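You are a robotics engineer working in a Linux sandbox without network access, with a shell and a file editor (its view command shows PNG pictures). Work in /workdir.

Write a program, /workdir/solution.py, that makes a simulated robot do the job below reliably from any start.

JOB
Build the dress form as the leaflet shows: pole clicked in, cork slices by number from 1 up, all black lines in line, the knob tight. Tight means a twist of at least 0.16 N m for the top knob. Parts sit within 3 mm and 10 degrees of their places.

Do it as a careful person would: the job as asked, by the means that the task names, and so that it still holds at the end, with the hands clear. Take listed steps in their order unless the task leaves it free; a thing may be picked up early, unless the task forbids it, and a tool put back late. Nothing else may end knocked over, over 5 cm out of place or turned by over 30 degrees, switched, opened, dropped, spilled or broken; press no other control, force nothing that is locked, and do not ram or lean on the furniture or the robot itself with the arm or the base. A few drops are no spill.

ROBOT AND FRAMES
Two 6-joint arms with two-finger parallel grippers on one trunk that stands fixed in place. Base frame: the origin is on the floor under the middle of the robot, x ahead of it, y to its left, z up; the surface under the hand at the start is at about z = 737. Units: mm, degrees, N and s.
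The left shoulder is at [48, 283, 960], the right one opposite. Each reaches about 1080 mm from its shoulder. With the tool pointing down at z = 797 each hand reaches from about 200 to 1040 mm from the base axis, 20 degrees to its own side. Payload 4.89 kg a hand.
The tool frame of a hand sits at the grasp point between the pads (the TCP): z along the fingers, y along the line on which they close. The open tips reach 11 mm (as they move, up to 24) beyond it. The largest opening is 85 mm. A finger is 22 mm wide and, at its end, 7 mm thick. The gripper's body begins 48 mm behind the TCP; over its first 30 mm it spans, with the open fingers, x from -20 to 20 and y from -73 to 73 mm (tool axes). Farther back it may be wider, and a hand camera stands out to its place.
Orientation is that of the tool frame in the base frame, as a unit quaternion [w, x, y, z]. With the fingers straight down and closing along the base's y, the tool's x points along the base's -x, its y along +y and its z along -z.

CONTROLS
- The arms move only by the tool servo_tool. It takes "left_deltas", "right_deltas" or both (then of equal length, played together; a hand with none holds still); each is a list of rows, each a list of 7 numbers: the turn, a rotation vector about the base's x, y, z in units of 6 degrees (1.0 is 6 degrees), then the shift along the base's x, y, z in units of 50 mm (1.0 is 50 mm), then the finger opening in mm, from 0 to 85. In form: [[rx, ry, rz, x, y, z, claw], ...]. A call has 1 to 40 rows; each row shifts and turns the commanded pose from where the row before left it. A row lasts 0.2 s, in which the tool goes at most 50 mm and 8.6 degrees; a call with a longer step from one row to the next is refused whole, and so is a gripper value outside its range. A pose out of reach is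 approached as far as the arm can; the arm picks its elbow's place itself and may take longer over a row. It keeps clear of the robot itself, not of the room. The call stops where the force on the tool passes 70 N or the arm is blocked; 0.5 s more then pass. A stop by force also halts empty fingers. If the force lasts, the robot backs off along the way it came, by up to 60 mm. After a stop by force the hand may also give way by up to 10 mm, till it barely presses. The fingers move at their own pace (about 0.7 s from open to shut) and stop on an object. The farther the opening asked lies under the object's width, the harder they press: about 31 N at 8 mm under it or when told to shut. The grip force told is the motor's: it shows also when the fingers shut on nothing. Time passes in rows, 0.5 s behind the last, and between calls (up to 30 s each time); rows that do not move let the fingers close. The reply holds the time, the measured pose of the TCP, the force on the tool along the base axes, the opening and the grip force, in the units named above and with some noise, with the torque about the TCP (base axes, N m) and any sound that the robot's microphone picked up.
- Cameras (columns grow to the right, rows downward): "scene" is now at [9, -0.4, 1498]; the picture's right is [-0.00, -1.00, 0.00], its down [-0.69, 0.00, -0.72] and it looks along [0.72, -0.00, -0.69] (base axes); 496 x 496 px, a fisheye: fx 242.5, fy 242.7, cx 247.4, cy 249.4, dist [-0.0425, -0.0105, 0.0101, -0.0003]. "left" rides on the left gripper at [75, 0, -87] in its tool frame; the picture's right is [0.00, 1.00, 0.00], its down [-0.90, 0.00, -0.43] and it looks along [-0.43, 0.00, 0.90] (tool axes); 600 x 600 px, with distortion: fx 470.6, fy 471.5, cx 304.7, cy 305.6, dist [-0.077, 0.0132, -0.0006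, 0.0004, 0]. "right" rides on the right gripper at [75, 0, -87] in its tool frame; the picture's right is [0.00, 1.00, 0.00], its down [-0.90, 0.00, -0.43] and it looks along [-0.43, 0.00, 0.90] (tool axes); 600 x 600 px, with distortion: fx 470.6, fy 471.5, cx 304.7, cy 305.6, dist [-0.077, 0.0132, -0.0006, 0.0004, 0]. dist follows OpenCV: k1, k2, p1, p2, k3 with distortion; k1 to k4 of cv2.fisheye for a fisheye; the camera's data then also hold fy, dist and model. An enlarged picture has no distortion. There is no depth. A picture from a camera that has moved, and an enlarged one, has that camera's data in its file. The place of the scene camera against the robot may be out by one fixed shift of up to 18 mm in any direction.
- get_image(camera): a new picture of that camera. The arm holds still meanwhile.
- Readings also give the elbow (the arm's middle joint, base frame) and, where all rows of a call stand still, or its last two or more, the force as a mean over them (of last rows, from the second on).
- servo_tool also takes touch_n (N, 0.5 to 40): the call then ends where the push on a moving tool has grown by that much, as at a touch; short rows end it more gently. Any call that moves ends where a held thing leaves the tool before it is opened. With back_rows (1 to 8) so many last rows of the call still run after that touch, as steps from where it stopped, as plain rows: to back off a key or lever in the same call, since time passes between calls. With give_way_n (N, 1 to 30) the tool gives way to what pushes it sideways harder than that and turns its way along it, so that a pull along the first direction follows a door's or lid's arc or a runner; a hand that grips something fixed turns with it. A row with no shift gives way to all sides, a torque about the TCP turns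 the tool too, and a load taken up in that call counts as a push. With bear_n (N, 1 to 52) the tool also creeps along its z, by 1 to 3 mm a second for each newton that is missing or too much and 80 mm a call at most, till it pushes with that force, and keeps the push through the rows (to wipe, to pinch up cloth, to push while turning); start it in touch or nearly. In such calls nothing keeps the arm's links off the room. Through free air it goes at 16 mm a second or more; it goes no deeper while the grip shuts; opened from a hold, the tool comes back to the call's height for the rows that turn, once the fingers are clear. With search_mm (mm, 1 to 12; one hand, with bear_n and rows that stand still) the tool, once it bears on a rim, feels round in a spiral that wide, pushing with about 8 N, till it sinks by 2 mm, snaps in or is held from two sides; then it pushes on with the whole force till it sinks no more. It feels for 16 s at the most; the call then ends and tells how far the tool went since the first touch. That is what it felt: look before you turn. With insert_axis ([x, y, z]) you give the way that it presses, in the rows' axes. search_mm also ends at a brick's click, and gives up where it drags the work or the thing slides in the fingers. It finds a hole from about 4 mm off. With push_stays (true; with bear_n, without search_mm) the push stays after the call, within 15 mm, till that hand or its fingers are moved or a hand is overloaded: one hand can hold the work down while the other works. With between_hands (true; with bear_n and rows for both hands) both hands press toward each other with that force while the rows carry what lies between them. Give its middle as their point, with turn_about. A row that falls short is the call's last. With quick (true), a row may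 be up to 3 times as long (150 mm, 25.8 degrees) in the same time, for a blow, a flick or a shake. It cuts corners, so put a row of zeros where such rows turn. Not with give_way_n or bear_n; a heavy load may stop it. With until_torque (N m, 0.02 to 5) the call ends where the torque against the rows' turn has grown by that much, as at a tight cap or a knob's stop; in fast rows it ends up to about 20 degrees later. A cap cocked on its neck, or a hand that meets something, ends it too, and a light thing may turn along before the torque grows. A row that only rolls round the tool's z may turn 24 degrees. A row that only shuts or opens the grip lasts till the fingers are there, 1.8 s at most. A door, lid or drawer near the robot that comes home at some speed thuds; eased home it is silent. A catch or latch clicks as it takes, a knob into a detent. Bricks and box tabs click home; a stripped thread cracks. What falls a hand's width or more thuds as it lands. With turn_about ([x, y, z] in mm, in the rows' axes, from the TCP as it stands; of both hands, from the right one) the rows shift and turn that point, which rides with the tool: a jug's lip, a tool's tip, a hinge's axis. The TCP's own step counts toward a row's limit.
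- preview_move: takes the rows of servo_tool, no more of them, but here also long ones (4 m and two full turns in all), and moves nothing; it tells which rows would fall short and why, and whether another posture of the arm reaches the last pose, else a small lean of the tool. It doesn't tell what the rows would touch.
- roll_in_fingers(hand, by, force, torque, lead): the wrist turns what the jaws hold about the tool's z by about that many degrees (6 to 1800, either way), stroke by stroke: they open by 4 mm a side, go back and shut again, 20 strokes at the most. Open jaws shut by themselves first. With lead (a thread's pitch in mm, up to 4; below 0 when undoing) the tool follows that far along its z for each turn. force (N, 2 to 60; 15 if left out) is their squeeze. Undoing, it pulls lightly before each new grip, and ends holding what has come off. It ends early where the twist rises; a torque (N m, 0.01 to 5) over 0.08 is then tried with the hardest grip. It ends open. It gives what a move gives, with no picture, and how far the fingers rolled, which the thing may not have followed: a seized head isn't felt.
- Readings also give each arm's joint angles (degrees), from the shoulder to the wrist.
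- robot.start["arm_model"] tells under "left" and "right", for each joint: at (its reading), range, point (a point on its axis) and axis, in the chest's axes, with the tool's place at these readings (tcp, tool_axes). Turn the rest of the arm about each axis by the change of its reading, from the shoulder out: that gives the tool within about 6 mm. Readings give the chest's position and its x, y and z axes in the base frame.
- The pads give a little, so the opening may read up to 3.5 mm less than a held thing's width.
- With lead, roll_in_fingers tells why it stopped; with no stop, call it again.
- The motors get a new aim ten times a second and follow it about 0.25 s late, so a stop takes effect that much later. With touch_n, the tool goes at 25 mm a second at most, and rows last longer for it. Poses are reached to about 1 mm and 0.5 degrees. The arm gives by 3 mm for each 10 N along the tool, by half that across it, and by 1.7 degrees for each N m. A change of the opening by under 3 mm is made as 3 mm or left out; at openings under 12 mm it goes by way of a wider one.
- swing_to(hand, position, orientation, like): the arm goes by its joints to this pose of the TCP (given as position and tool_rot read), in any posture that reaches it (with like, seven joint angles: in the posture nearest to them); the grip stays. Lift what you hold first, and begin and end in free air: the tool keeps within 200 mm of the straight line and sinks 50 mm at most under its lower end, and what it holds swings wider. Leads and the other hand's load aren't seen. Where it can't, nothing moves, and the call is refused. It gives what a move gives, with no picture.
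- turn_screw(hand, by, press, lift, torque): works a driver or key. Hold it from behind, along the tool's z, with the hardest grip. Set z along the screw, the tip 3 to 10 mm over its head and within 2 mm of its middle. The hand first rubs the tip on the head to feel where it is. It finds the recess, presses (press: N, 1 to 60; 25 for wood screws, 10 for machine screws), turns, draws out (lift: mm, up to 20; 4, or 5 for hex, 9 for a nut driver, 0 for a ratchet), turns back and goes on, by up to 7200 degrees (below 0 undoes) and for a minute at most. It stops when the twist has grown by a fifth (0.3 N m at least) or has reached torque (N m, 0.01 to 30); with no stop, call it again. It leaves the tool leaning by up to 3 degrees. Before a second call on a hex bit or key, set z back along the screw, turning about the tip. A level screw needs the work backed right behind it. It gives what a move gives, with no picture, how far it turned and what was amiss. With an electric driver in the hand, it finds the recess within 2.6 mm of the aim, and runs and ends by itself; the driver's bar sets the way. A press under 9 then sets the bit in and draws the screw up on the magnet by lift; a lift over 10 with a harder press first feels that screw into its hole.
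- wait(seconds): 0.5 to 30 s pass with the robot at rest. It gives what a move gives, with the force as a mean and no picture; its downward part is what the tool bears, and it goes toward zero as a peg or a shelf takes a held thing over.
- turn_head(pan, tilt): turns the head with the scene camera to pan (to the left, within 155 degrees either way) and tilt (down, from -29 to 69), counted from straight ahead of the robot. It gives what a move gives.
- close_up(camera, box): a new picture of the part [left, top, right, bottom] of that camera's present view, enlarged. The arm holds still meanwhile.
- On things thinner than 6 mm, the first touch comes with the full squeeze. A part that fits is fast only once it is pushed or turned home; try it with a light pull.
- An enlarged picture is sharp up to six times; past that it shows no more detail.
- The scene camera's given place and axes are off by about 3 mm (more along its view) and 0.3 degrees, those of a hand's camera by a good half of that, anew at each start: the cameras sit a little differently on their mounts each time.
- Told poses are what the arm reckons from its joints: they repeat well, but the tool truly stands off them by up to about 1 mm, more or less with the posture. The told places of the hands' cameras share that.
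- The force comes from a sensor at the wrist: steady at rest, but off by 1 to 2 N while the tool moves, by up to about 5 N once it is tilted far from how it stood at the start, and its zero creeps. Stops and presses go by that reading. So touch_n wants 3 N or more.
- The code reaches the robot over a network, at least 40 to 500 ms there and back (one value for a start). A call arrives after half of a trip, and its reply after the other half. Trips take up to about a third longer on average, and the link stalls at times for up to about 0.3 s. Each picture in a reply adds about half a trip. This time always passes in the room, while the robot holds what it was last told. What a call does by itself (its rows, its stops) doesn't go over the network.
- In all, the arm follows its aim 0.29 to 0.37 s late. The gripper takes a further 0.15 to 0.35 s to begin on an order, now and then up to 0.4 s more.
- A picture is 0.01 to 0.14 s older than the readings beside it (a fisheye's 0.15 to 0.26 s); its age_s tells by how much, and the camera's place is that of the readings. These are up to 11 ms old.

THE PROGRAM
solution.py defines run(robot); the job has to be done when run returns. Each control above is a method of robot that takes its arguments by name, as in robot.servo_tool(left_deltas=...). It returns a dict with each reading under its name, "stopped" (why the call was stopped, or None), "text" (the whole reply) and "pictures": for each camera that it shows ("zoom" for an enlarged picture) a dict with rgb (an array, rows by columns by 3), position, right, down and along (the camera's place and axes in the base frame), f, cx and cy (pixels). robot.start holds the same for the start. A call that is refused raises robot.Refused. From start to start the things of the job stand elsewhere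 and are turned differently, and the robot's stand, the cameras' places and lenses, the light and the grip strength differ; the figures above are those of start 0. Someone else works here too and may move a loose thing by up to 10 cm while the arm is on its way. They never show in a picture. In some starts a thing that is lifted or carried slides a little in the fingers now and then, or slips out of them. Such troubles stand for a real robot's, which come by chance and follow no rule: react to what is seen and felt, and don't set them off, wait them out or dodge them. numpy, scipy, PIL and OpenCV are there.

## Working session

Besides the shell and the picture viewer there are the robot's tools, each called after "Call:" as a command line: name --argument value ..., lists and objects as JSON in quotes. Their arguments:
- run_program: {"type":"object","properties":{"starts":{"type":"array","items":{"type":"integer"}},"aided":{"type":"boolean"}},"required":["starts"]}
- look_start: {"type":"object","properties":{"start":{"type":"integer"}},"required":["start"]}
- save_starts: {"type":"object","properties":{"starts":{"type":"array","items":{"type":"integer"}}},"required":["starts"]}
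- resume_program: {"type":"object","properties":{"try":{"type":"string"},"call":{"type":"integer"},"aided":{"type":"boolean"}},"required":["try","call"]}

Start 0 reads:
clock: 0.0
left_position: [503.9, 245.8, 1018.4]
left_tool_rot: [0.0, 0.0, 1.0, 0.0]
left_ft_force: [0.0, 0.0, 0.0]
left_wrist_torque: [0.0, 0.0, 0.0]
left_grip_width: 85.1
left_grip_force: 0.1
left_joint angles: [5.1, -1.9, 0.0, 110.4, 108.5, 90.0, 5.2]
left_elbow: [45.0, 413.9, 1384.9]
right_position: [636.1, -215.1, 1032.4]
right_tool_rot: [0.0, 0.001, 1.0, 0.0]
right_ft_force: [0.0, 0.0, 0.0]
right_wrist_torque: [0.0, 0.0, 0.0]
right_grip_width: 85.1
right_grip_force: 0.0
right_joint angles: [6.9, 15.9, 0.0, 88.0, 103.9, 90.0, 7.0]
right_elbow: [174.8, -399.0, 1369.0]
chest position: [-0.1, -0.2, 960.0]
chest axes: [[1.0, -0.0002, 0.0], [0.0002, 1.0, 0.0], [0.0, 0.0, 1.0]]
head pan, tilt: [-0.3, 44.0]
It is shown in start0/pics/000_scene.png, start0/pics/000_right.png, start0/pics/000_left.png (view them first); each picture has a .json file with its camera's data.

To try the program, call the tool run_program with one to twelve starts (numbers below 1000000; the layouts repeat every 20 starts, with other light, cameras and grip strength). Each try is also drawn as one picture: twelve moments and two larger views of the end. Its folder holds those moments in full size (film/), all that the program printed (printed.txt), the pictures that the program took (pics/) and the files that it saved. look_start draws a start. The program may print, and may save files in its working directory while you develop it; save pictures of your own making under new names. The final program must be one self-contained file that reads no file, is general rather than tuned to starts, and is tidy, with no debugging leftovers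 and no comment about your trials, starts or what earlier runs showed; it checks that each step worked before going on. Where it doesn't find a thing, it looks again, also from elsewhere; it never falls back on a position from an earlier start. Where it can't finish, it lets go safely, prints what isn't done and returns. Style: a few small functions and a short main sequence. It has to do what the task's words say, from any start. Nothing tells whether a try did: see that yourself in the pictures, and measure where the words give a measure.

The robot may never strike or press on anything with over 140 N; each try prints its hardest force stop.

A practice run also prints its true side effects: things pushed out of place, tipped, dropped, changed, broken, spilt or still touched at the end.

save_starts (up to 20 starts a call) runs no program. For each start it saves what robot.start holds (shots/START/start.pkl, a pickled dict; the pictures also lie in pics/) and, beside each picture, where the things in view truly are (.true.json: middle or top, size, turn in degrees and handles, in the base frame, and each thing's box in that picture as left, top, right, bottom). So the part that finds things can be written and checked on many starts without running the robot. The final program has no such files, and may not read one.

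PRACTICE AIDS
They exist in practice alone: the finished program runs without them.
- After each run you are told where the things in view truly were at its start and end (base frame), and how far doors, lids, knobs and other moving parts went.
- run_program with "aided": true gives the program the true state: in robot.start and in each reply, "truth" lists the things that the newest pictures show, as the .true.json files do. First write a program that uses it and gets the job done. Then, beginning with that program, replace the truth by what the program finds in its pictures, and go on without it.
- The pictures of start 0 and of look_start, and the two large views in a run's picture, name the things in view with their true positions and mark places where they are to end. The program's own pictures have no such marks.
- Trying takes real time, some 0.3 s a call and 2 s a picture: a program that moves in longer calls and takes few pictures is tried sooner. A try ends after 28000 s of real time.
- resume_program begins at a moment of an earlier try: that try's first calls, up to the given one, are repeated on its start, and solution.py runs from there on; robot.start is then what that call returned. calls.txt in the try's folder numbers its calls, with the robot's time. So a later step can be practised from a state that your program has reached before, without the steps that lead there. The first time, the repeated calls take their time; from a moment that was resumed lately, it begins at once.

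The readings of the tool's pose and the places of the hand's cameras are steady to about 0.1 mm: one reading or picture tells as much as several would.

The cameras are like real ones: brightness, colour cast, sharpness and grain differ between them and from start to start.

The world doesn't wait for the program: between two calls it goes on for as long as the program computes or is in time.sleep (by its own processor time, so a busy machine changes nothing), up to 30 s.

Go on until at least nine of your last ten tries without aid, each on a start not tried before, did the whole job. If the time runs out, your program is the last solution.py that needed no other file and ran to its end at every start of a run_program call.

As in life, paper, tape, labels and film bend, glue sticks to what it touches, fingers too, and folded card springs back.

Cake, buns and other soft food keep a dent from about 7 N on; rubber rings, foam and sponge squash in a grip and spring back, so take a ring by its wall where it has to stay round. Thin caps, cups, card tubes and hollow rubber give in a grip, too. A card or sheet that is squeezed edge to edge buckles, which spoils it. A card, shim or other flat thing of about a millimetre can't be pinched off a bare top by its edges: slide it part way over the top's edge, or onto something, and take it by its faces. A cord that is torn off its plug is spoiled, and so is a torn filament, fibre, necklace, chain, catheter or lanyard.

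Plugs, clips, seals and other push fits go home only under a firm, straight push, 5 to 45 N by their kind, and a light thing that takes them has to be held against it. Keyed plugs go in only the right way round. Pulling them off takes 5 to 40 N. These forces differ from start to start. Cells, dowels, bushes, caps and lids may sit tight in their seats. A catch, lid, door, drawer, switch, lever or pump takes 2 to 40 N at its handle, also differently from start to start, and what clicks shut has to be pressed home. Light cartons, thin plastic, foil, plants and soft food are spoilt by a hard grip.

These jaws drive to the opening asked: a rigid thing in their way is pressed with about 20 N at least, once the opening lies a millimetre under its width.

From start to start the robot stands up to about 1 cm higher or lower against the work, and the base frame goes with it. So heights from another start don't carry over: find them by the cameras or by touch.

```bash
cd /workdir; ls -laR . | head -50; cat start0/pics/*.json; nproc; free -g; python3 -c "import cv2, scipy, numpy; print(cv2.__version__, scipy.__version__, numpy.__version__)"
```

```text
.:
total 16
drwxr-xr-x  4 agent agent 4096 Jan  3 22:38 .
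drwxr-xr-x 22 root  root  4096 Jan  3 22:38 ..
drwxr-xr-x  2 agent agent 4096 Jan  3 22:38 pics
drwxr-xr-x  3 agent agent 4096 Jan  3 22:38 start0

./pics:
total 8
drwxr-xr-x 2 agent agent 4096 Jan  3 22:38 .
drwxr-xr-x 4 agent agent 4096 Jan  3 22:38 ..

./start0:
total 12
drwxr-xr-x 3 agent agent 4096 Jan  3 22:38 .
drwxr-xr-x 4 agent agent 4096 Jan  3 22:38 ..
drwxr-xr-x 2 agent agent 4096 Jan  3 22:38 pics

./start0/pics:
total 1324
drwxr-xr-x 2 agent agent   4096 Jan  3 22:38 .
drwxr-xr-x 3 agent agent   4096 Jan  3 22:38 ..
-rw-r--r-- 1 agent agent    265 Jan  1  1970 000_left.json
-rw-r--r-- 1 agent agent 513876 Jan  1  1970 000_left.png
-rw-r--r-- 1 agent agent    270 Jan  1  1970 000_right.json
-rw-r--r-- 1 agent agent 463324 Jan  1  1970 000_right.png
-rw-r--r-- 1 agent agent    269 Jan  1  1970 000_scene.json
-rw-r--r-- 1 agent agent 351834 Jan  1  1970 000_scene.png
{"position": [428.3, 244.0, 1104.4], "right": [0.0, 1.0, 0.0002], "down": [0.9026, -0.0, 0.4304], "along": [0.4304, 0.0001, -0.9026], "f": 470.6, "cx": 304.7, "cy": 305.6, "fy": 471.5, "dist": [-0.077, 0.0132, -0.0006, 0.0004, 0], "model": "radial", "age_s": 0.018}{"position": [560.4, -216.1, 1121.0], "right": [0.0016, 1.0, -0.001], "down": [0.903, -0.001, 0.4296], "along": [0.4296, -0.0016, -0.903], "f": 470.6, "cx": 304.7, "cy": 305.6, "fy": 471.5, "dist": [-0.077, 0.0132, -0.0006, 0.0004, 0], "model": "radial", "age_s": 0.022}{"position": [9.0, -0.4, 1498.0], "right": [-0.0049, -1.0, 0.0], "down": [-0.6941, 0.0034, -0.7199], "along": [0.7199, -0.0035, -0.6941], "f": 242.5, "cx": 247.4, "cy": 249.4, "fy": 242.7, "dist": [-0.0425, -0.0105, 0.0101, -0.0003], "model": "fisheye", "age_s": 0.172}2
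               total        used        free      shared  buff/cache   available
Mem:               3           0           3           0           0           3
Swap:              0           0           0
4.12.0 1.16.1 2.3.5
```

View /workdir/start0/pics/000_scene.png

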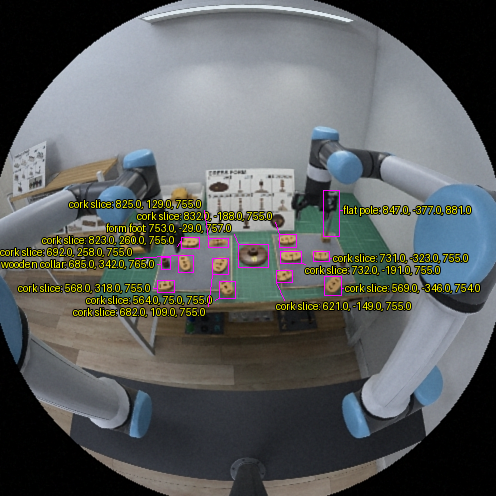

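View /workdir/start0/pics/000_right.png

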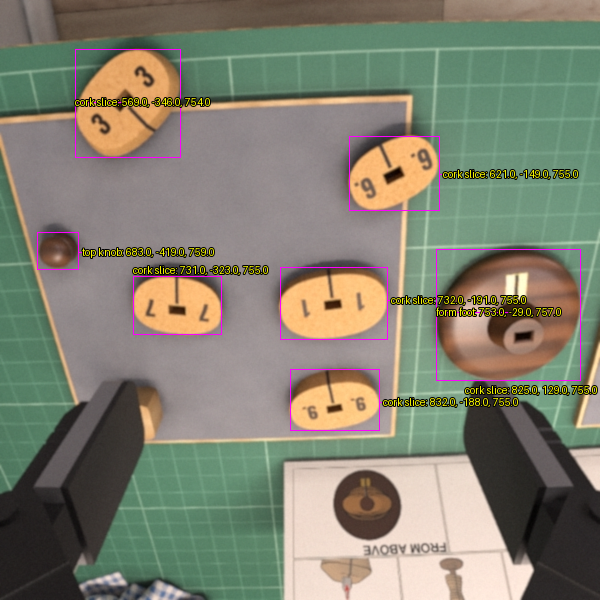

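View /workdir/start0/pics/000_left.png

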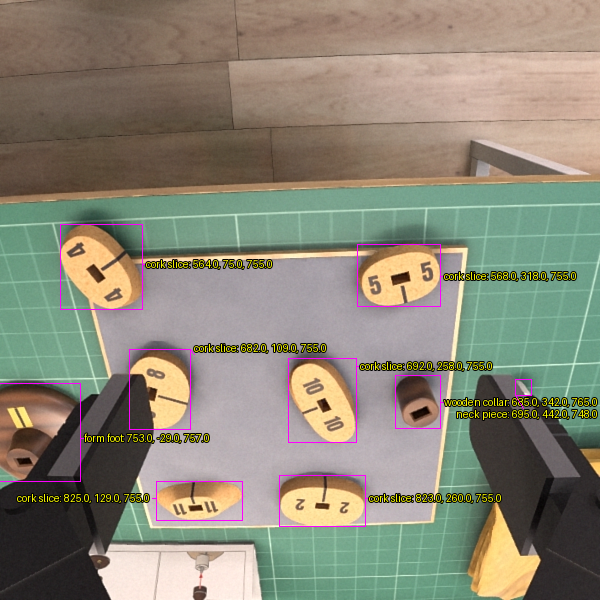

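```bash
cd /workdir; cat > solution.py <<'EOF'
import numpy as np
def run(robot):
    print(robot.start["text"])
    print({k:v for k,v in robot.start.items() if k not in("pictures","text")})
    r=robot.close_up(camera="scene", box=[200,160,300,240])
    print(r["text"])
    r=robot.close_up(camera="scene", box=[202,165,252,215])
    r=robot.close_up(camera="scene", box=[248,165,298,215])
    r=robot.close_up(camera="scene", box=[202,190,252,240])
    r=robot.close_up(camera="scene", box=[248,190,298,240])
    r=robot.close_up(camera="scene", box=[290,180,370,260])
    r=robot.close_up(camera="scene", box=[120,220,240,320])
    r=robot.close_up(camera="scene", box=[250,210,370,320])
EOF
```

```text
(no output)
```

Call:
run_program --starts '[0]' --aided true

```text
start 0: the program ran to its end; ended at 3 s after 8 calls; force stops 0; side effects: none; picture: runs/001_start0/film.png
truly, at the start (base frame, mm): form foot middle [753.0, -29.0, 757.0], turned -82.0 degrees; wooden collar middle [685.0, 342.0, 765.0], turned -61.0 degrees; cork slice middle [732.0, -191.0, 755.0], turned -82.0 degrees; cork slice middle [823.0, 260.0, 755.0], turned -96.0 degrees; cork slice middle [569.0, -346.0, 754.0], turned 132.0 degrees; cork slice middle [564.0, 75.0, 755.0], turned -148.0 degrees; cork slice middle [568.0, 318.0, 755.0], turned 106.0 degrees; cork slice middle [621.0, -149.0, 755.0], turned -62.0 degrees; cork slice middle [731.0, -323.0, 755.0], turned -96.0 degrees; cork slice middle [682.0, 109.0, 755.0], turned 162.0 degrees; cork slice middle [832.0, -188.0, 755.0], turned -78.0 degrees; cork slice middle [692.0, 258.0, 755.0], turned 25.0 degrees; cork slice middle [825.0, 129.0, 755.0], turned -82.0 degrees; neck piece middle [695.0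, 442.0, 748.0], turned -31.0 degrees; flat pole middle [847.0, -377.0, 881.0], turned -88.0 degrees; top knob middle [683.0, -419.0, 759.0], turned -88.0 degrees
truly, at the end (base frame, mm): form foot middle [753.0, -29.0, 757.0], turned -82.0 degrees; wooden collar middle [685.0, 342.0, 765.0], turned -61.0 degrees; cork slice middle [732.0, -191.0, 755.0], turned -82.0 degrees; cork slice middle [823.0, 260.0, 755.0], turned -96.0 degrees; cork slice middle [569.0, -346.0, 754.0], turned 132.0 degrees; cork slice middle [564.0, 75.0, 755.0], turned -148.0 degrees; cork slice middle [568.0, 318.0, 755.0], turned 106.0 degrees; cork slice middle [621.0, -149.0, 755.0], turned -62.0 degrees; cork slice middle [731.0, -323.0, 755.0], turned -96.0 degrees; cork slice middle [682.0, 109.0, 755.0], turned 162.0 degrees; cork slice middle [832.0, -188.0, 755.0], turned -78.0 degrees; cork slice middle [692.0, 258.0, 755.0], turned 25.0 degrees; cork slice middle [825.0, 129.0, 755.0], turned -82.0 degrees; neck piece middle [695.0, 442.0, 748.0], turned -31.0 degrees; flat pole middle [847.0, -377.0, 881.0], turned -88.0 degrees; top knob middle [683.0, -419.0, 759.0], turned -88.0 degrees
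, 16.0], 'yaw': -96.0, 'tilt': 0, 'foot_top_z': [747.0, 763.0]}, {'name': 'cork slice', 'centre': [682.0, 109.0, 755.0], 'size': [79.0, 57.0, 16.0], 'yaw': 162.0, 'tilt': 0, 'foot_top_z': [747.0, 763.0]}, {'name': 'cork slice', 'centre': [832.0, -188.0, 755.0], 'size': [84.0, 57.0, 16.0], 'yaw': -78.0, 'tilt': 0, 'foot_top_z': [747.0, 763.0]}, {'name': 'cork slice', 'centre': [692.0, 258.0, 755.0], 'size': [93.0, 52.0, 16.0], 'yaw': 25.0, 'tilt': 0, 'foot_top_z': [747.0, 763.0]}, {'name': 'cork slice', 'centre': [825.0, 129.0, 755.0], 'size': [93.0, 42.0, 16.0], 'yaw': -82.0, 'tilt': 0, 'foot_top_z': [747.0, 763.0]}, {'name': 'neck piece', 'centre': [695.0, 442.0, 748.0], 'size': [27.0, 26.0, 22.0], 'yaw': -31.0, 'tilt': 0, 'foot_top_z': [737.0, 759.0]}, {'name': 'flat pole', 'centre': [847.0, -377.0, 881.0], 'size': [14.0, 8.0, 268.0], 'yaw': -88.0, 'tilt': 1, 'foot_top_z': [747.0, 1015.0]}, {'name': 'top knob', 'centre': [683.0, -419.0, 759.0], 'size': [27.0, 27.0, 24.0], 'yaw': -88.0, 'tilt': 0, 'foot_top_z': [747.0, 770.0]}], 'arm_model': {'left': {'at': [5.11, -1.91, 0.0, 110.42, 108.5, 90.05, 5.16], 'range': [[-170.0, 170.0], [-95.0, 112.0], [0.0, 0.0], [2.0, 164.0], [-66.0, 273.0], [-170.0, 170.0], [-175.0, 175.0]], 'point': [[60.0, 420.0, 0.0], [47.7, 282.5, 0.0], [47.7, 282.5, 0.0], [45.3, 414.3, 424.8], [415.5, 381.2, 300.3], [404.2, 254.7, 300.3], [503.8, 245.8, 200.3]], 'axis': [[0.0, 0.0, -1.0], [0.0891, 0.996, 0.0], [0.0, 0.0, 0.0], [0.0891, 0.996, 0.0], [-0.0891, -0.996, 0.0], [0.996, -0.0891, -0.0002], [0.0001, -0.0009, 1.0]], 'slides': [False, False, False, False, False, False, False], 'tcp': [503.8, 246.0, 58.2], 'tool_axes': [[-1.0, -0.0008, 0.0001], [-0.0008, 1.0, 0.0009], [-0.0001, 0.0009, -1.0]]}, 'right': {'at': [6.93, 15.91, 0.0, 88.0, 103.86, 90.02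, 6.97], 'range': [[-170.0, 170.0], [-95.0, 112.0], [0.0, 0.0], [2.0, 164.0], [-66.0, 273.0], [-170.0, 170.0], [-175.0, 175.0]], 'point': [[60.0, -420.0, 0.0], [43.3, -283.0, 0.0], [43.3, -283.0, 0.0], [174.8, -399.0, 408.7], [552.5, -353.1, 314.5], [537.2, -227.0, 314.5], [636.4, -215.0, 214.4]], 'axis': [[0.0, 0.0, 1.0], [-0.1207, 0.9927, 0.0], [0.0, 0.0, 0.0], [-0.1207, 0.9927, 0.0], [0.1207, -0.9927, 0.0], [-0.9927, -0.1207, 0.0008], [-0.0008, -0.0004, -1.0]], 'slides': [False, False, False, False, False, False, False], 'tcp': [636.3, -215.0, 72.3], 'tool_axes': [[-1.0, 0.0006, 0.0008], [0.0006, 1.0, -0.0004], [-0.0008, -0.0004, -1.0]]}}}
4.62 times; it has an f, cx and cy of its own
```

Call:
save_starts --starts '[0,1,2,3,4,5,6,7,8,9,10,11,12,13,14,15,16,17,18,19]'

```text
shots/0: start.pkl, pics/000_scene.true.json, pics/000_right.true.json, pics/000_left.true.json
shots/1: start.pkl, pics/000_scene.true.json, pics/000_right.true.json, pics/000_left.true.json
shots/2: start.pkl, pics/000_scene.true.json, pics/000_right.true.json, pics/000_left.true.json
shots/3: start.pkl, pics/000_scene.true.json, pics/000_right.true.json, pics/000_left.true.json
shots/4: start.pkl, pics/000_scene.true.json, pics/000_right.true.json, pics/000_left.true.json
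shots/5: start.pkl, pics/000_scene.true.json, pics/000_right.true.json, pics/000_left.true.json
shots/6: start.pkl, pics/000_scene.true.json, pics/000_right.true.json, pics/000_left.true.json
shots/7: start.pkl, pics/000_scene.true.json, pics/000_right.true.json, pics/000_left.true.json
shots/8: start.pkl, pics/000_scene.true.json, pics/000_right.true.json, pics/000_left.true.json
shots/9: start.pkl, pics/000_scene.true.json, pics/000_right.true.json, pics/000_left.true.json
shots/10: start.pkl, pics/000_scene.true.json, pics/000_right.true.json, pics/000_left.true.json
shots/11: start.pkl, pics/000_scene.true.json, pics/000_right.true.json, pics/000_left.true.json
shots/12: start.pkl, pics/000_scene.true.json, pics/000_right.true.json, pics/000_left.true.json
shots/13: start.pkl, pics/000_scene.true.json, pics/000_right.true.json, pics/000_left.true.json
shots/14: start.pkl, pics/000_scene.true.json, pics/000_right.true.json, pics/000_left.true.json
shots/15: start.pkl, pics/000_scene.true.json, pics/000_right.true.json, pics/000_left.true.json
shots/16: start.pkl, pics/000_scene.true.json, pics/000_right.true.json, pics/000_left.true.json
shots/17: start.pkl, pics/000_scene.true.json, pics/000_right.true.json, pics/000_left.true.json
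shots/18: start.pkl, pics/000_scene.true.json, pics/000_right.true.json, pics/000_left.true.json
shots/19: start.pkl, pics/000_scene.true.json, pics/000_right.true.json, pics/000_left.true.json
```

```bash
cd /workdir; ls -R runs/001_start0 shots/0; cat runs/001_start0/printed.txt | cut -c1-6000; cat runs/001_start0/calls.txt; cat shots/0/pics/000_scene.true.json
```

```text
runs/001_start0:
calls.txt
film
film.png
pics
printed.txt
solution.py

runs/001_start0/film:
00_0s.png
01_0s.png
02_0s.png
03_0s.png
04_0s.png
05_0s.png
06_3s.png
07_3s.png
08_3s.png
09_3s.png
10_3s.png
11_3s.png

runs/001_start0/pics:
000_left.json
000_left.png
000_right.json
000_right.png
000_scene.json
000_scene.png
001_zoom.json
001_zoom.png
002_zoom.json
002_zoom.png
003_zoom.json
003_zoom.png
004_zoom.json
004_zoom.png
005_zoom.json
005_zoom.png
006_zoom.json
006_zoom.png
007_zoom.json
007_zoom.png
008_zoom.json
008_zoom.png

shots/0:
pics
start.pkl

shots/0/pics:
000_left.json
000_left.png
000_left.true.json
000_right.json
000_right.png
000_right.true.json
000_scene.json
000_scene.png
000_scene.true.json
clock: 0.0
left_position: [503.9, 245.8, 1018.4]
left_tool_rot: [0.0, 0.0, 1.0, 0.0]
left_ft_force: [0.0, 0.0, 0.0]
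left_wrist_torque: [0.0, 0.0, 0.0]
left_grip_width: 85.1
left_grip_force: 0.1
left_joint angles: [5.1, -1.9, 0.0, 110.4, 108.5, 90.0, 5.2]
left_elbow: [45.0, 413.9, 1384.9]
right_position: [636.1, -215.1, 1032.4]
right_tool_rot: [0.0, 0.001, 1.0, 0.0]
right_ft_force: [0.0, 0.0, 0.0]
right_wrist_torque: [0.0, 0.0, 0.0]
right_grip_width: 85.1
right_grip_force: 0.0
right_joint angles: [6.9, 15.9, 0.0, 88.0, 103.9, 90.0, 7.0]
right_elbow: [174.8, -399.0, 1369.0]
chest position: [-0.1, -0.2, 960.0]
chest axes: [[1.0, -0.0002, 0.0], [0.0002, 1.0, 0.0], [0.0, 0.0, 1.0]]
head pan, tilt: [-0.3, 44.0]
{'stopped': None, 'clock': 0.0, 'left_position': [503.9, 245.8, 1018.4], 'left_tool_rot': [0.0, 0.0, 1.0, 0.0], 'left_ft_force': [0.0, 0.0, 0.0], 'left_wrist_torque': [0.0, 0.0, 0.0], 'left_grip_width': 85.1, 'left_grip_force': 0.1, 'left_joint angles': [5.1, -1.9, 0.0, 110.4, 108.5, 90.0, 5.2], 'left_elbow': [45.0, 413.9, 1384.9], 'right_position': [636.1, -215.1, 1032.4], 'right_tool_rot': [0.0, 0.001, 1.0, 0.0], 'right_ft_force': [0.0, 0.0, 0.0], 'right_wrist_torque': [0.0, 0.0, 0.0], 'right_grip_width': 85.1, 'right_grip_force': 0.0, 'right_joint angles': [6.9, 15.9, 0.0, 88.0, 103.9, 90.0, 7.0], 'right_elbow': [174.8, -399.0, 1369.0], 'chest position': [-0.1, -0.2, 960.0], 'chest axes': [[1.0, -0.0002, 0.0], [0.0002, 1.0, 0.0], [0.0, 0.0, 1.0]], 'head pan, tilt': [-0.3, 44.0], 'truth': [{'name': 'form foot', 'centre': [753.0, -29.0, 757.0], 'size': [130.0, 130.0, 40.0], 'yaw': -82.0, 'tilt': 0, 'foot_top_z': [737.0, 777.0]}, {'name': 'wooden collar', 'centre': [685.0, 342.0, 765.0], 'size': [32.0, 31.0, 36.0], 'yaw': -61.0, 'tilt': 0, 'foot_top_z': [747.0, 783.0]}, {'name': 'cork slice', 'centre': [732.0, -191.0, 755.0], 'size': [92.0, 58.0, 16.0], 'yaw': -82.0, 'tilt': 0, 'foot_top_z':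 [747.0, 763.0]}, {'name': 'cork slice', 'centre': [823.0, 260.0, 755.0], 'size': [90.0, 58.0, 16.0], 'yaw': -96.0, 'tilt': 0, 'foot_top_z': [747.0, 763.0]}, {'name': 'cork slice', 'centre': [569.0, -346.0, 754.0], 'size': [86.0, 56.0, 16.0], 'yaw': 132.0, 'tilt': 14, 'foot_top_z': [734.0, 774.0]}, {'name': 'cork slice', 'centre': [564.0, 75.0, 755.0], 'size': [76.0, 50.0, 16.0], 'yaw': -148.0, 'tilt': 0, 'foot_top_z': [747.0, 763.0]}, {'name': 'cork slice', 'centre': [568.0, 318.0, 755.0], 'size': [65.0, 44.0, 16.0], 'yaw': 106.0, 'tilt': 0, 'foot_top_z': [747.0, 763.0]}, {'name': 'cork slice', 'centre': [621.0, -149.0, 755.0], 'size': [68.0, 46.0, 16.0], 'yaw': -62.0, 'tilt': 0, 'foot_top_z': [747.0, 763.0]}, {'name': 'cork slice', 'centre': [731.0, -323.0, 755.0], 'size': [75.0, 53.0, 16.0], 'yaw': -96.0, 'tilt': 0, 'foot_top_z': [747.0, 763.0]}, {'name': 'cork slice', 'centre': [682.0, 109.0, 755.0], 'size': [79.0, 57.0, 16.0], 'yaw': 162.0, 'tilt': 0, 'foot_top_z': [747.0, 763.0]}, {'name': 'cork slice', 'centre': [832.0, -188.0, 755.0], 'size': [84.0, 57.0, 16.0], 'yaw': -78.0, 'tilt': 0, 'foot_top_z': [747.0, 763.0]}, {'name': 'cork slice', 'centre': [692.0, 258.0, 755.0], 'size': [93.0, 52.0, 16.0], 'yaw': 25.0, 'tilt': 0, 'foot_top_z': [747.0, 763.0]}, {'name': 'cork slice', 'centre': [825.0, 129.0, 755.0], 'size': [93.0, 42.0, 16.0], 'yaw': -82.0, 'tilt': 0, 'foot_top_z': [747.0, 763.0]}, {'name': 'neck piece', 'centre': [695.0, 442.0, 748.0], 'size': [27.0, 26.0, 22.0], 'yaw': -31.0, 'tilt': 0, 'foot_top_z': [737.0, 759.0]}, {'name': 'flat pole', 'centre': [847.0, -377.0, 881.0], 'size': [14.0, 8.0, 268.0], 'yaw': -88.0, 'tilt': 1, 'foot_top_z': [747.0, 1015.0]}, {'name': 'top knob', 'centre': [683.0, -419.0, 759.0], 'size': [27.0, 27.0, 24.0], 'yaw': -88.0, 'tilt':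 0, 'foot_top_z': [747.0, 770.0]}], 'arm_model': {'left': {'at': [5.11, -1.91, 0.0, 110.42, 108.5, 90.05, 5.16], 'range': [[-170.0, 170.0], [-95.0, 112.0], [0.0, 0.0], [2.0, 164.0], [-66.0, 273.0], [-170.0, 170.0], [-175.0, 175.0]], 'point': [[60.0, 420.0, 0.0], [47.7, 282.5, 0.0], [47.7, 282.5, 0.0], [45.3, 414.3, 424.8], [415.5, 381.2, 300.3], [404.2, 254.7, 300.3], [503.8, 245.8, 200.3]], 'axis': [[0.0, 0.0, -1.0], [0.0891, 0.996, 0.0], [0.0, 0.0, 0.0], [0.0891, 0.996, 0.0], [-0.0891, -0.996, 0.0], [0.996, -0.0891, -0.0002], [0.0001, -0.0009, 1.0]], 'slides': [False, False, False, False, False, False, False], 'tcp': [503.8, 246.0, 58.2], 'tool_axes': [[-1.0, -0.0008, 0.0001], [-0.0008, 1.0, 0.0009], [-0.0001, 0.0009, -1.0]]}, 'right': {'at': [6.93, 15.91, 0.0, 88.0, 103.86, 90.02, 6.97], 'range': [[-170.0, 170.0], [-95.0, 112.0], [0.0, 0.0], [2.0, 164.0], [-66.0, 273.0], [-170.0, 170.0], [-175.0, 175.0]], 'point': [[60.0, -420.0, 0.0], [43.3, -283.0, 0.0], [43.3, -283.0, 0.0], [174.8, -399.0, 408.7], [552.5, -353.1, 314.5], [537.2, -227.0, 314.5], [636.4, -215.0, 214.4]], 'axis': [[0.0, 0.0, 1.0], [-0.1207, 0.9927, 0.0], [0.0, 0.0, 0.0], [-0.1207, 0.9927, 0.0], [0.1207, -0.9927, 0.0], [-0.9927, -0.1207, 0.0008], [-0.0008, -0.0004, -1.0]], 'slides': [False, False, False, False, False, False, False], 'tcp': [636.3, -215.0, 72.3], 'tool_axes': [[-1.0, 0.0006, 0.0008], [0.0006, 1.0, -0.0004], [-0.0008, -0.0004, -1.0]]}}}
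4.62 times; it has an f, cx and cy of its own
1 0.2 s close_up
2 0.5 s close_up
3 0.9 s close_up
4 1.3 s close_up
5 1.6 s close_up
6 2.0 s close_up
7 2.4 s close_up
8 2.8 s close_up
{"time_s": 0.0, "things": [{"name": "form foot", "centre": [753.0, -29.0, 757.0], "size": [130.0, 130.0, 40.0], "yaw": -82.0, "tilt": 0, "foot_top_z": [737.0, 777.0], "box": [238, 244, 268, 267]}, {"name": "wooden collar", "centre": [685.0, 342.0, 765.0], "size": [32.0, 31.0, 36.0], "yaw": -61.0, "tilt": 0, "foot_top_z": [747.0, 783.0], "box": [161, 257, 170, 269]}, {"name": "cork slice", "centre": [732.0, -191.0, 755.0], "size": [92.0, 58.0, 16.0], "yaw": -82.0, "tilt": 0, "foot_top_z": [747.0, 763.0], "box": [280, 251, 301, 263]}, {"name": "cork slice", "centre": [823.0, 260.0, 755.0], "size": [90.0, 58.0, 16.0], "yaw": -96.0, "tilt": 0, "foot_top_z": [747.0, 763.0], "box": [181, 237, 199, 248]}, {"name": "cork slice", "centre": [569.0, -346.0, 754.0], "size": [86.0, 56.0, 16.0], "yaw": 132.0, "tilt": 14, "foot_top_z": [734.0, 774.0], "box": [324, 276, 341, 295]}, {"name": "cork slice", "centre": [564.0, 75.0, 755.0], "size": [76.0, 50.0, 16.0], "yaw": -148.0, "tilt": 0, "foot_top_z": [747.0, 763.0], "box": [219, 281, 235, 298]}, {"name": "cork slice", "centre": [568.0, 318.0, 755.0], "size": [65.0, 44.0, 16.0], "yaw": 106.0, "tilt": 0, "foot_top_z": [747.0, 763.0], "box": [157, 280, 174, 292]}, {"name": "cork slice", "centre": [621.0, -149.0, 755.0], "size": [68.0, 46.0, 16.0], "yaw": -62.0, "tilt": 0, "foot_top_z": [747.0, 763.0], "box": [276, 270, 292, 282]}, {"name": "cork slice", "centre": [731.0, -323.0, 755.0], "size": [75.0, 53.0, 16.0], "yaw": -96.0, "tilt": 0, "foot_top_z": [747.0, 763.0], "box": [313, 251, 329, 261]}, {"name": "cork slice", "centre": [682.0, 109.0, 755.0], "size":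 [79.0, 57.0, 16.0], "yaw": 162.0, "tilt": 0, "foot_top_z": [747.0, 763.0], "box": [212, 258, 228, 274]}, {"name": "cork slice", "centre": [832.0, -188.0, 755.0], "size": [84.0, 57.0, 16.0], "yaw": -78.0, "tilt": 0, "foot_top_z": [747.0, 763.0], "box": [279, 234, 296, 247]}, {"name": "cork slice", "centre": [692.0, 258.0, 755.0], "size": [93.0, 52.0, 16.0], "yaw": 25.0, "tilt": 0, "foot_top_z": [747.0, 763.0], "box": [178, 255, 193, 272]}, {"name": "cork slice", "centre": [825.0, 129.0, 755.0], "size": [93.0, 42.0, 16.0], "yaw": -82.0, "tilt": 0, "foot_top_z": [747.0, 763.0], "box": [208, 238, 228, 247]}, {"name": "neck piece", "centre": [695.0, 442.0, 748.0], "size": [27.0, 26.0, 22.0], "yaw": -31.0, "tilt": 0, "foot_top_z": [737.0, 759.0]}, {"name": "flat pole", "centre": [847.0, -377.0, 881.0], "size": [14.0, 8.0, 268.0], "yaw": -88.0, "tilt": 1, "foot_top_z": [747.0, 1015.0], "box": [323, 190, 339, 236]}, {"name": "top knob", "centre": [683.0, -419.0, 759.0], "size": [27.0, 27.0, 24.0], "yaw": -88.0, "tilt": 0, "foot_top_z": [747.0, 770.0]}]}
```

View /workdir/runs/001_start0/film.png

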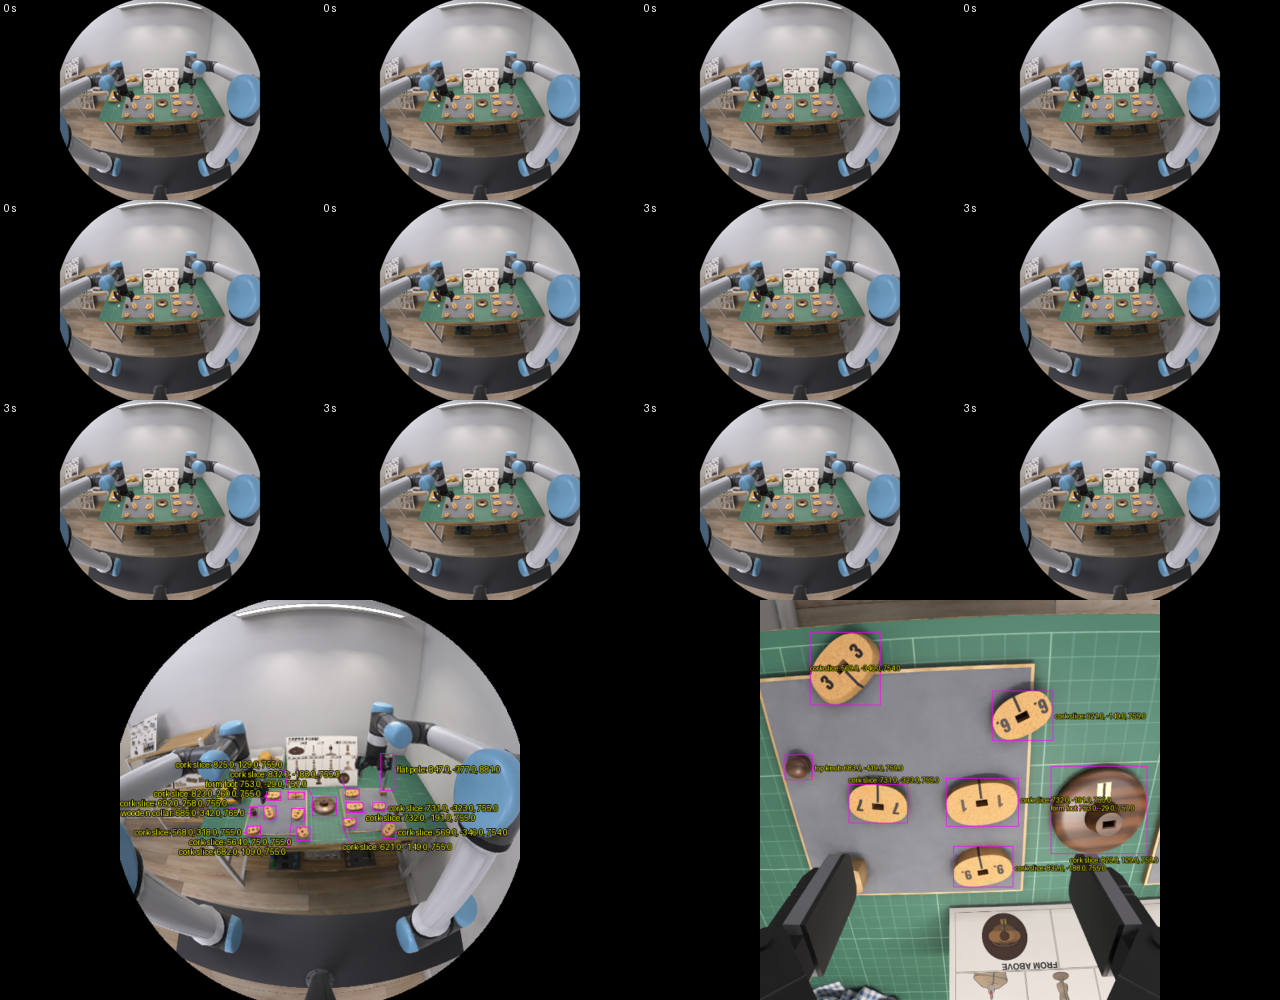

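View /workdir/runs/001_start0/pics/001_zoom.png

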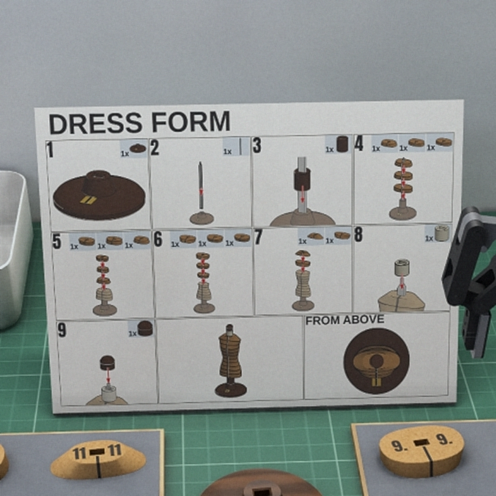

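```bash
cd /workdir; cat > mont.py <<'EOF'
import sys, cv2, numpy as np
def mont(ims, cols, out, size=None, labels=None):
    ims=[cv2.imread(i) if isinstance(i,str) else i for i in ims]
    if size: ims=[cv2.resize(i,(size,int(size*i.shape[0]/i.shape[1])),interpolation=cv2.INTER_AREA if size<i.shape[1] else cv2.INTER_CUBIC) for i in ims]
    h=max(i.shape[0] for i in ims); w=max(i.shape[1] for i in ims)
    rows=(len(ims)+cols-1)//cols
    M=np.zeros((rows*h,cols*w,3),np.uint8)
    for k,i in enumerate(ims):
        if i.ndim==2: i=cv2.cvtColor(i,cv2.COLOR_GRAY2BGR)
        i=i.copy()
        if labels: cv2.putText(i,str(labels[k]),(3,14),0,0.5,(0,255,255),1)
        M[k//cols*h:k//cols*h+i.shape[0],k%cols*w:k%cols*w+i.shape[1]]=i
    cv2.imwrite(out,M)
if __name__=="__main__":
    out,cols,size=sys.argv[1],int(sys.argv[2]),int(sys.argv[3])
    mont(sys.argv[4:],cols,out,size or None,[a.split('/')[-1][:-4] for a in sys.argv[4:]])
EOF
python3 mont.py pics/m.png 2 0 runs/001_start0/pics/00[2-5]_zoom.png; python3 mont.py pics/m2.png 3 0 runs/001_start0/pics/00[6-8]_zoom.png; cat runs/001_start0/pics/001_zoom.json
```

```text
{"position": [9.1, -0.4, 1498.0], "right": [-0.0046, -1.0, 0.0], "down": [-0.6941, 0.0032, -0.7199], "along": [0.7199, -0.0033, -0.6941], "f": 1121.0, "cx": 234.5, "cy": 491.7, "age_s": 0.199}
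```

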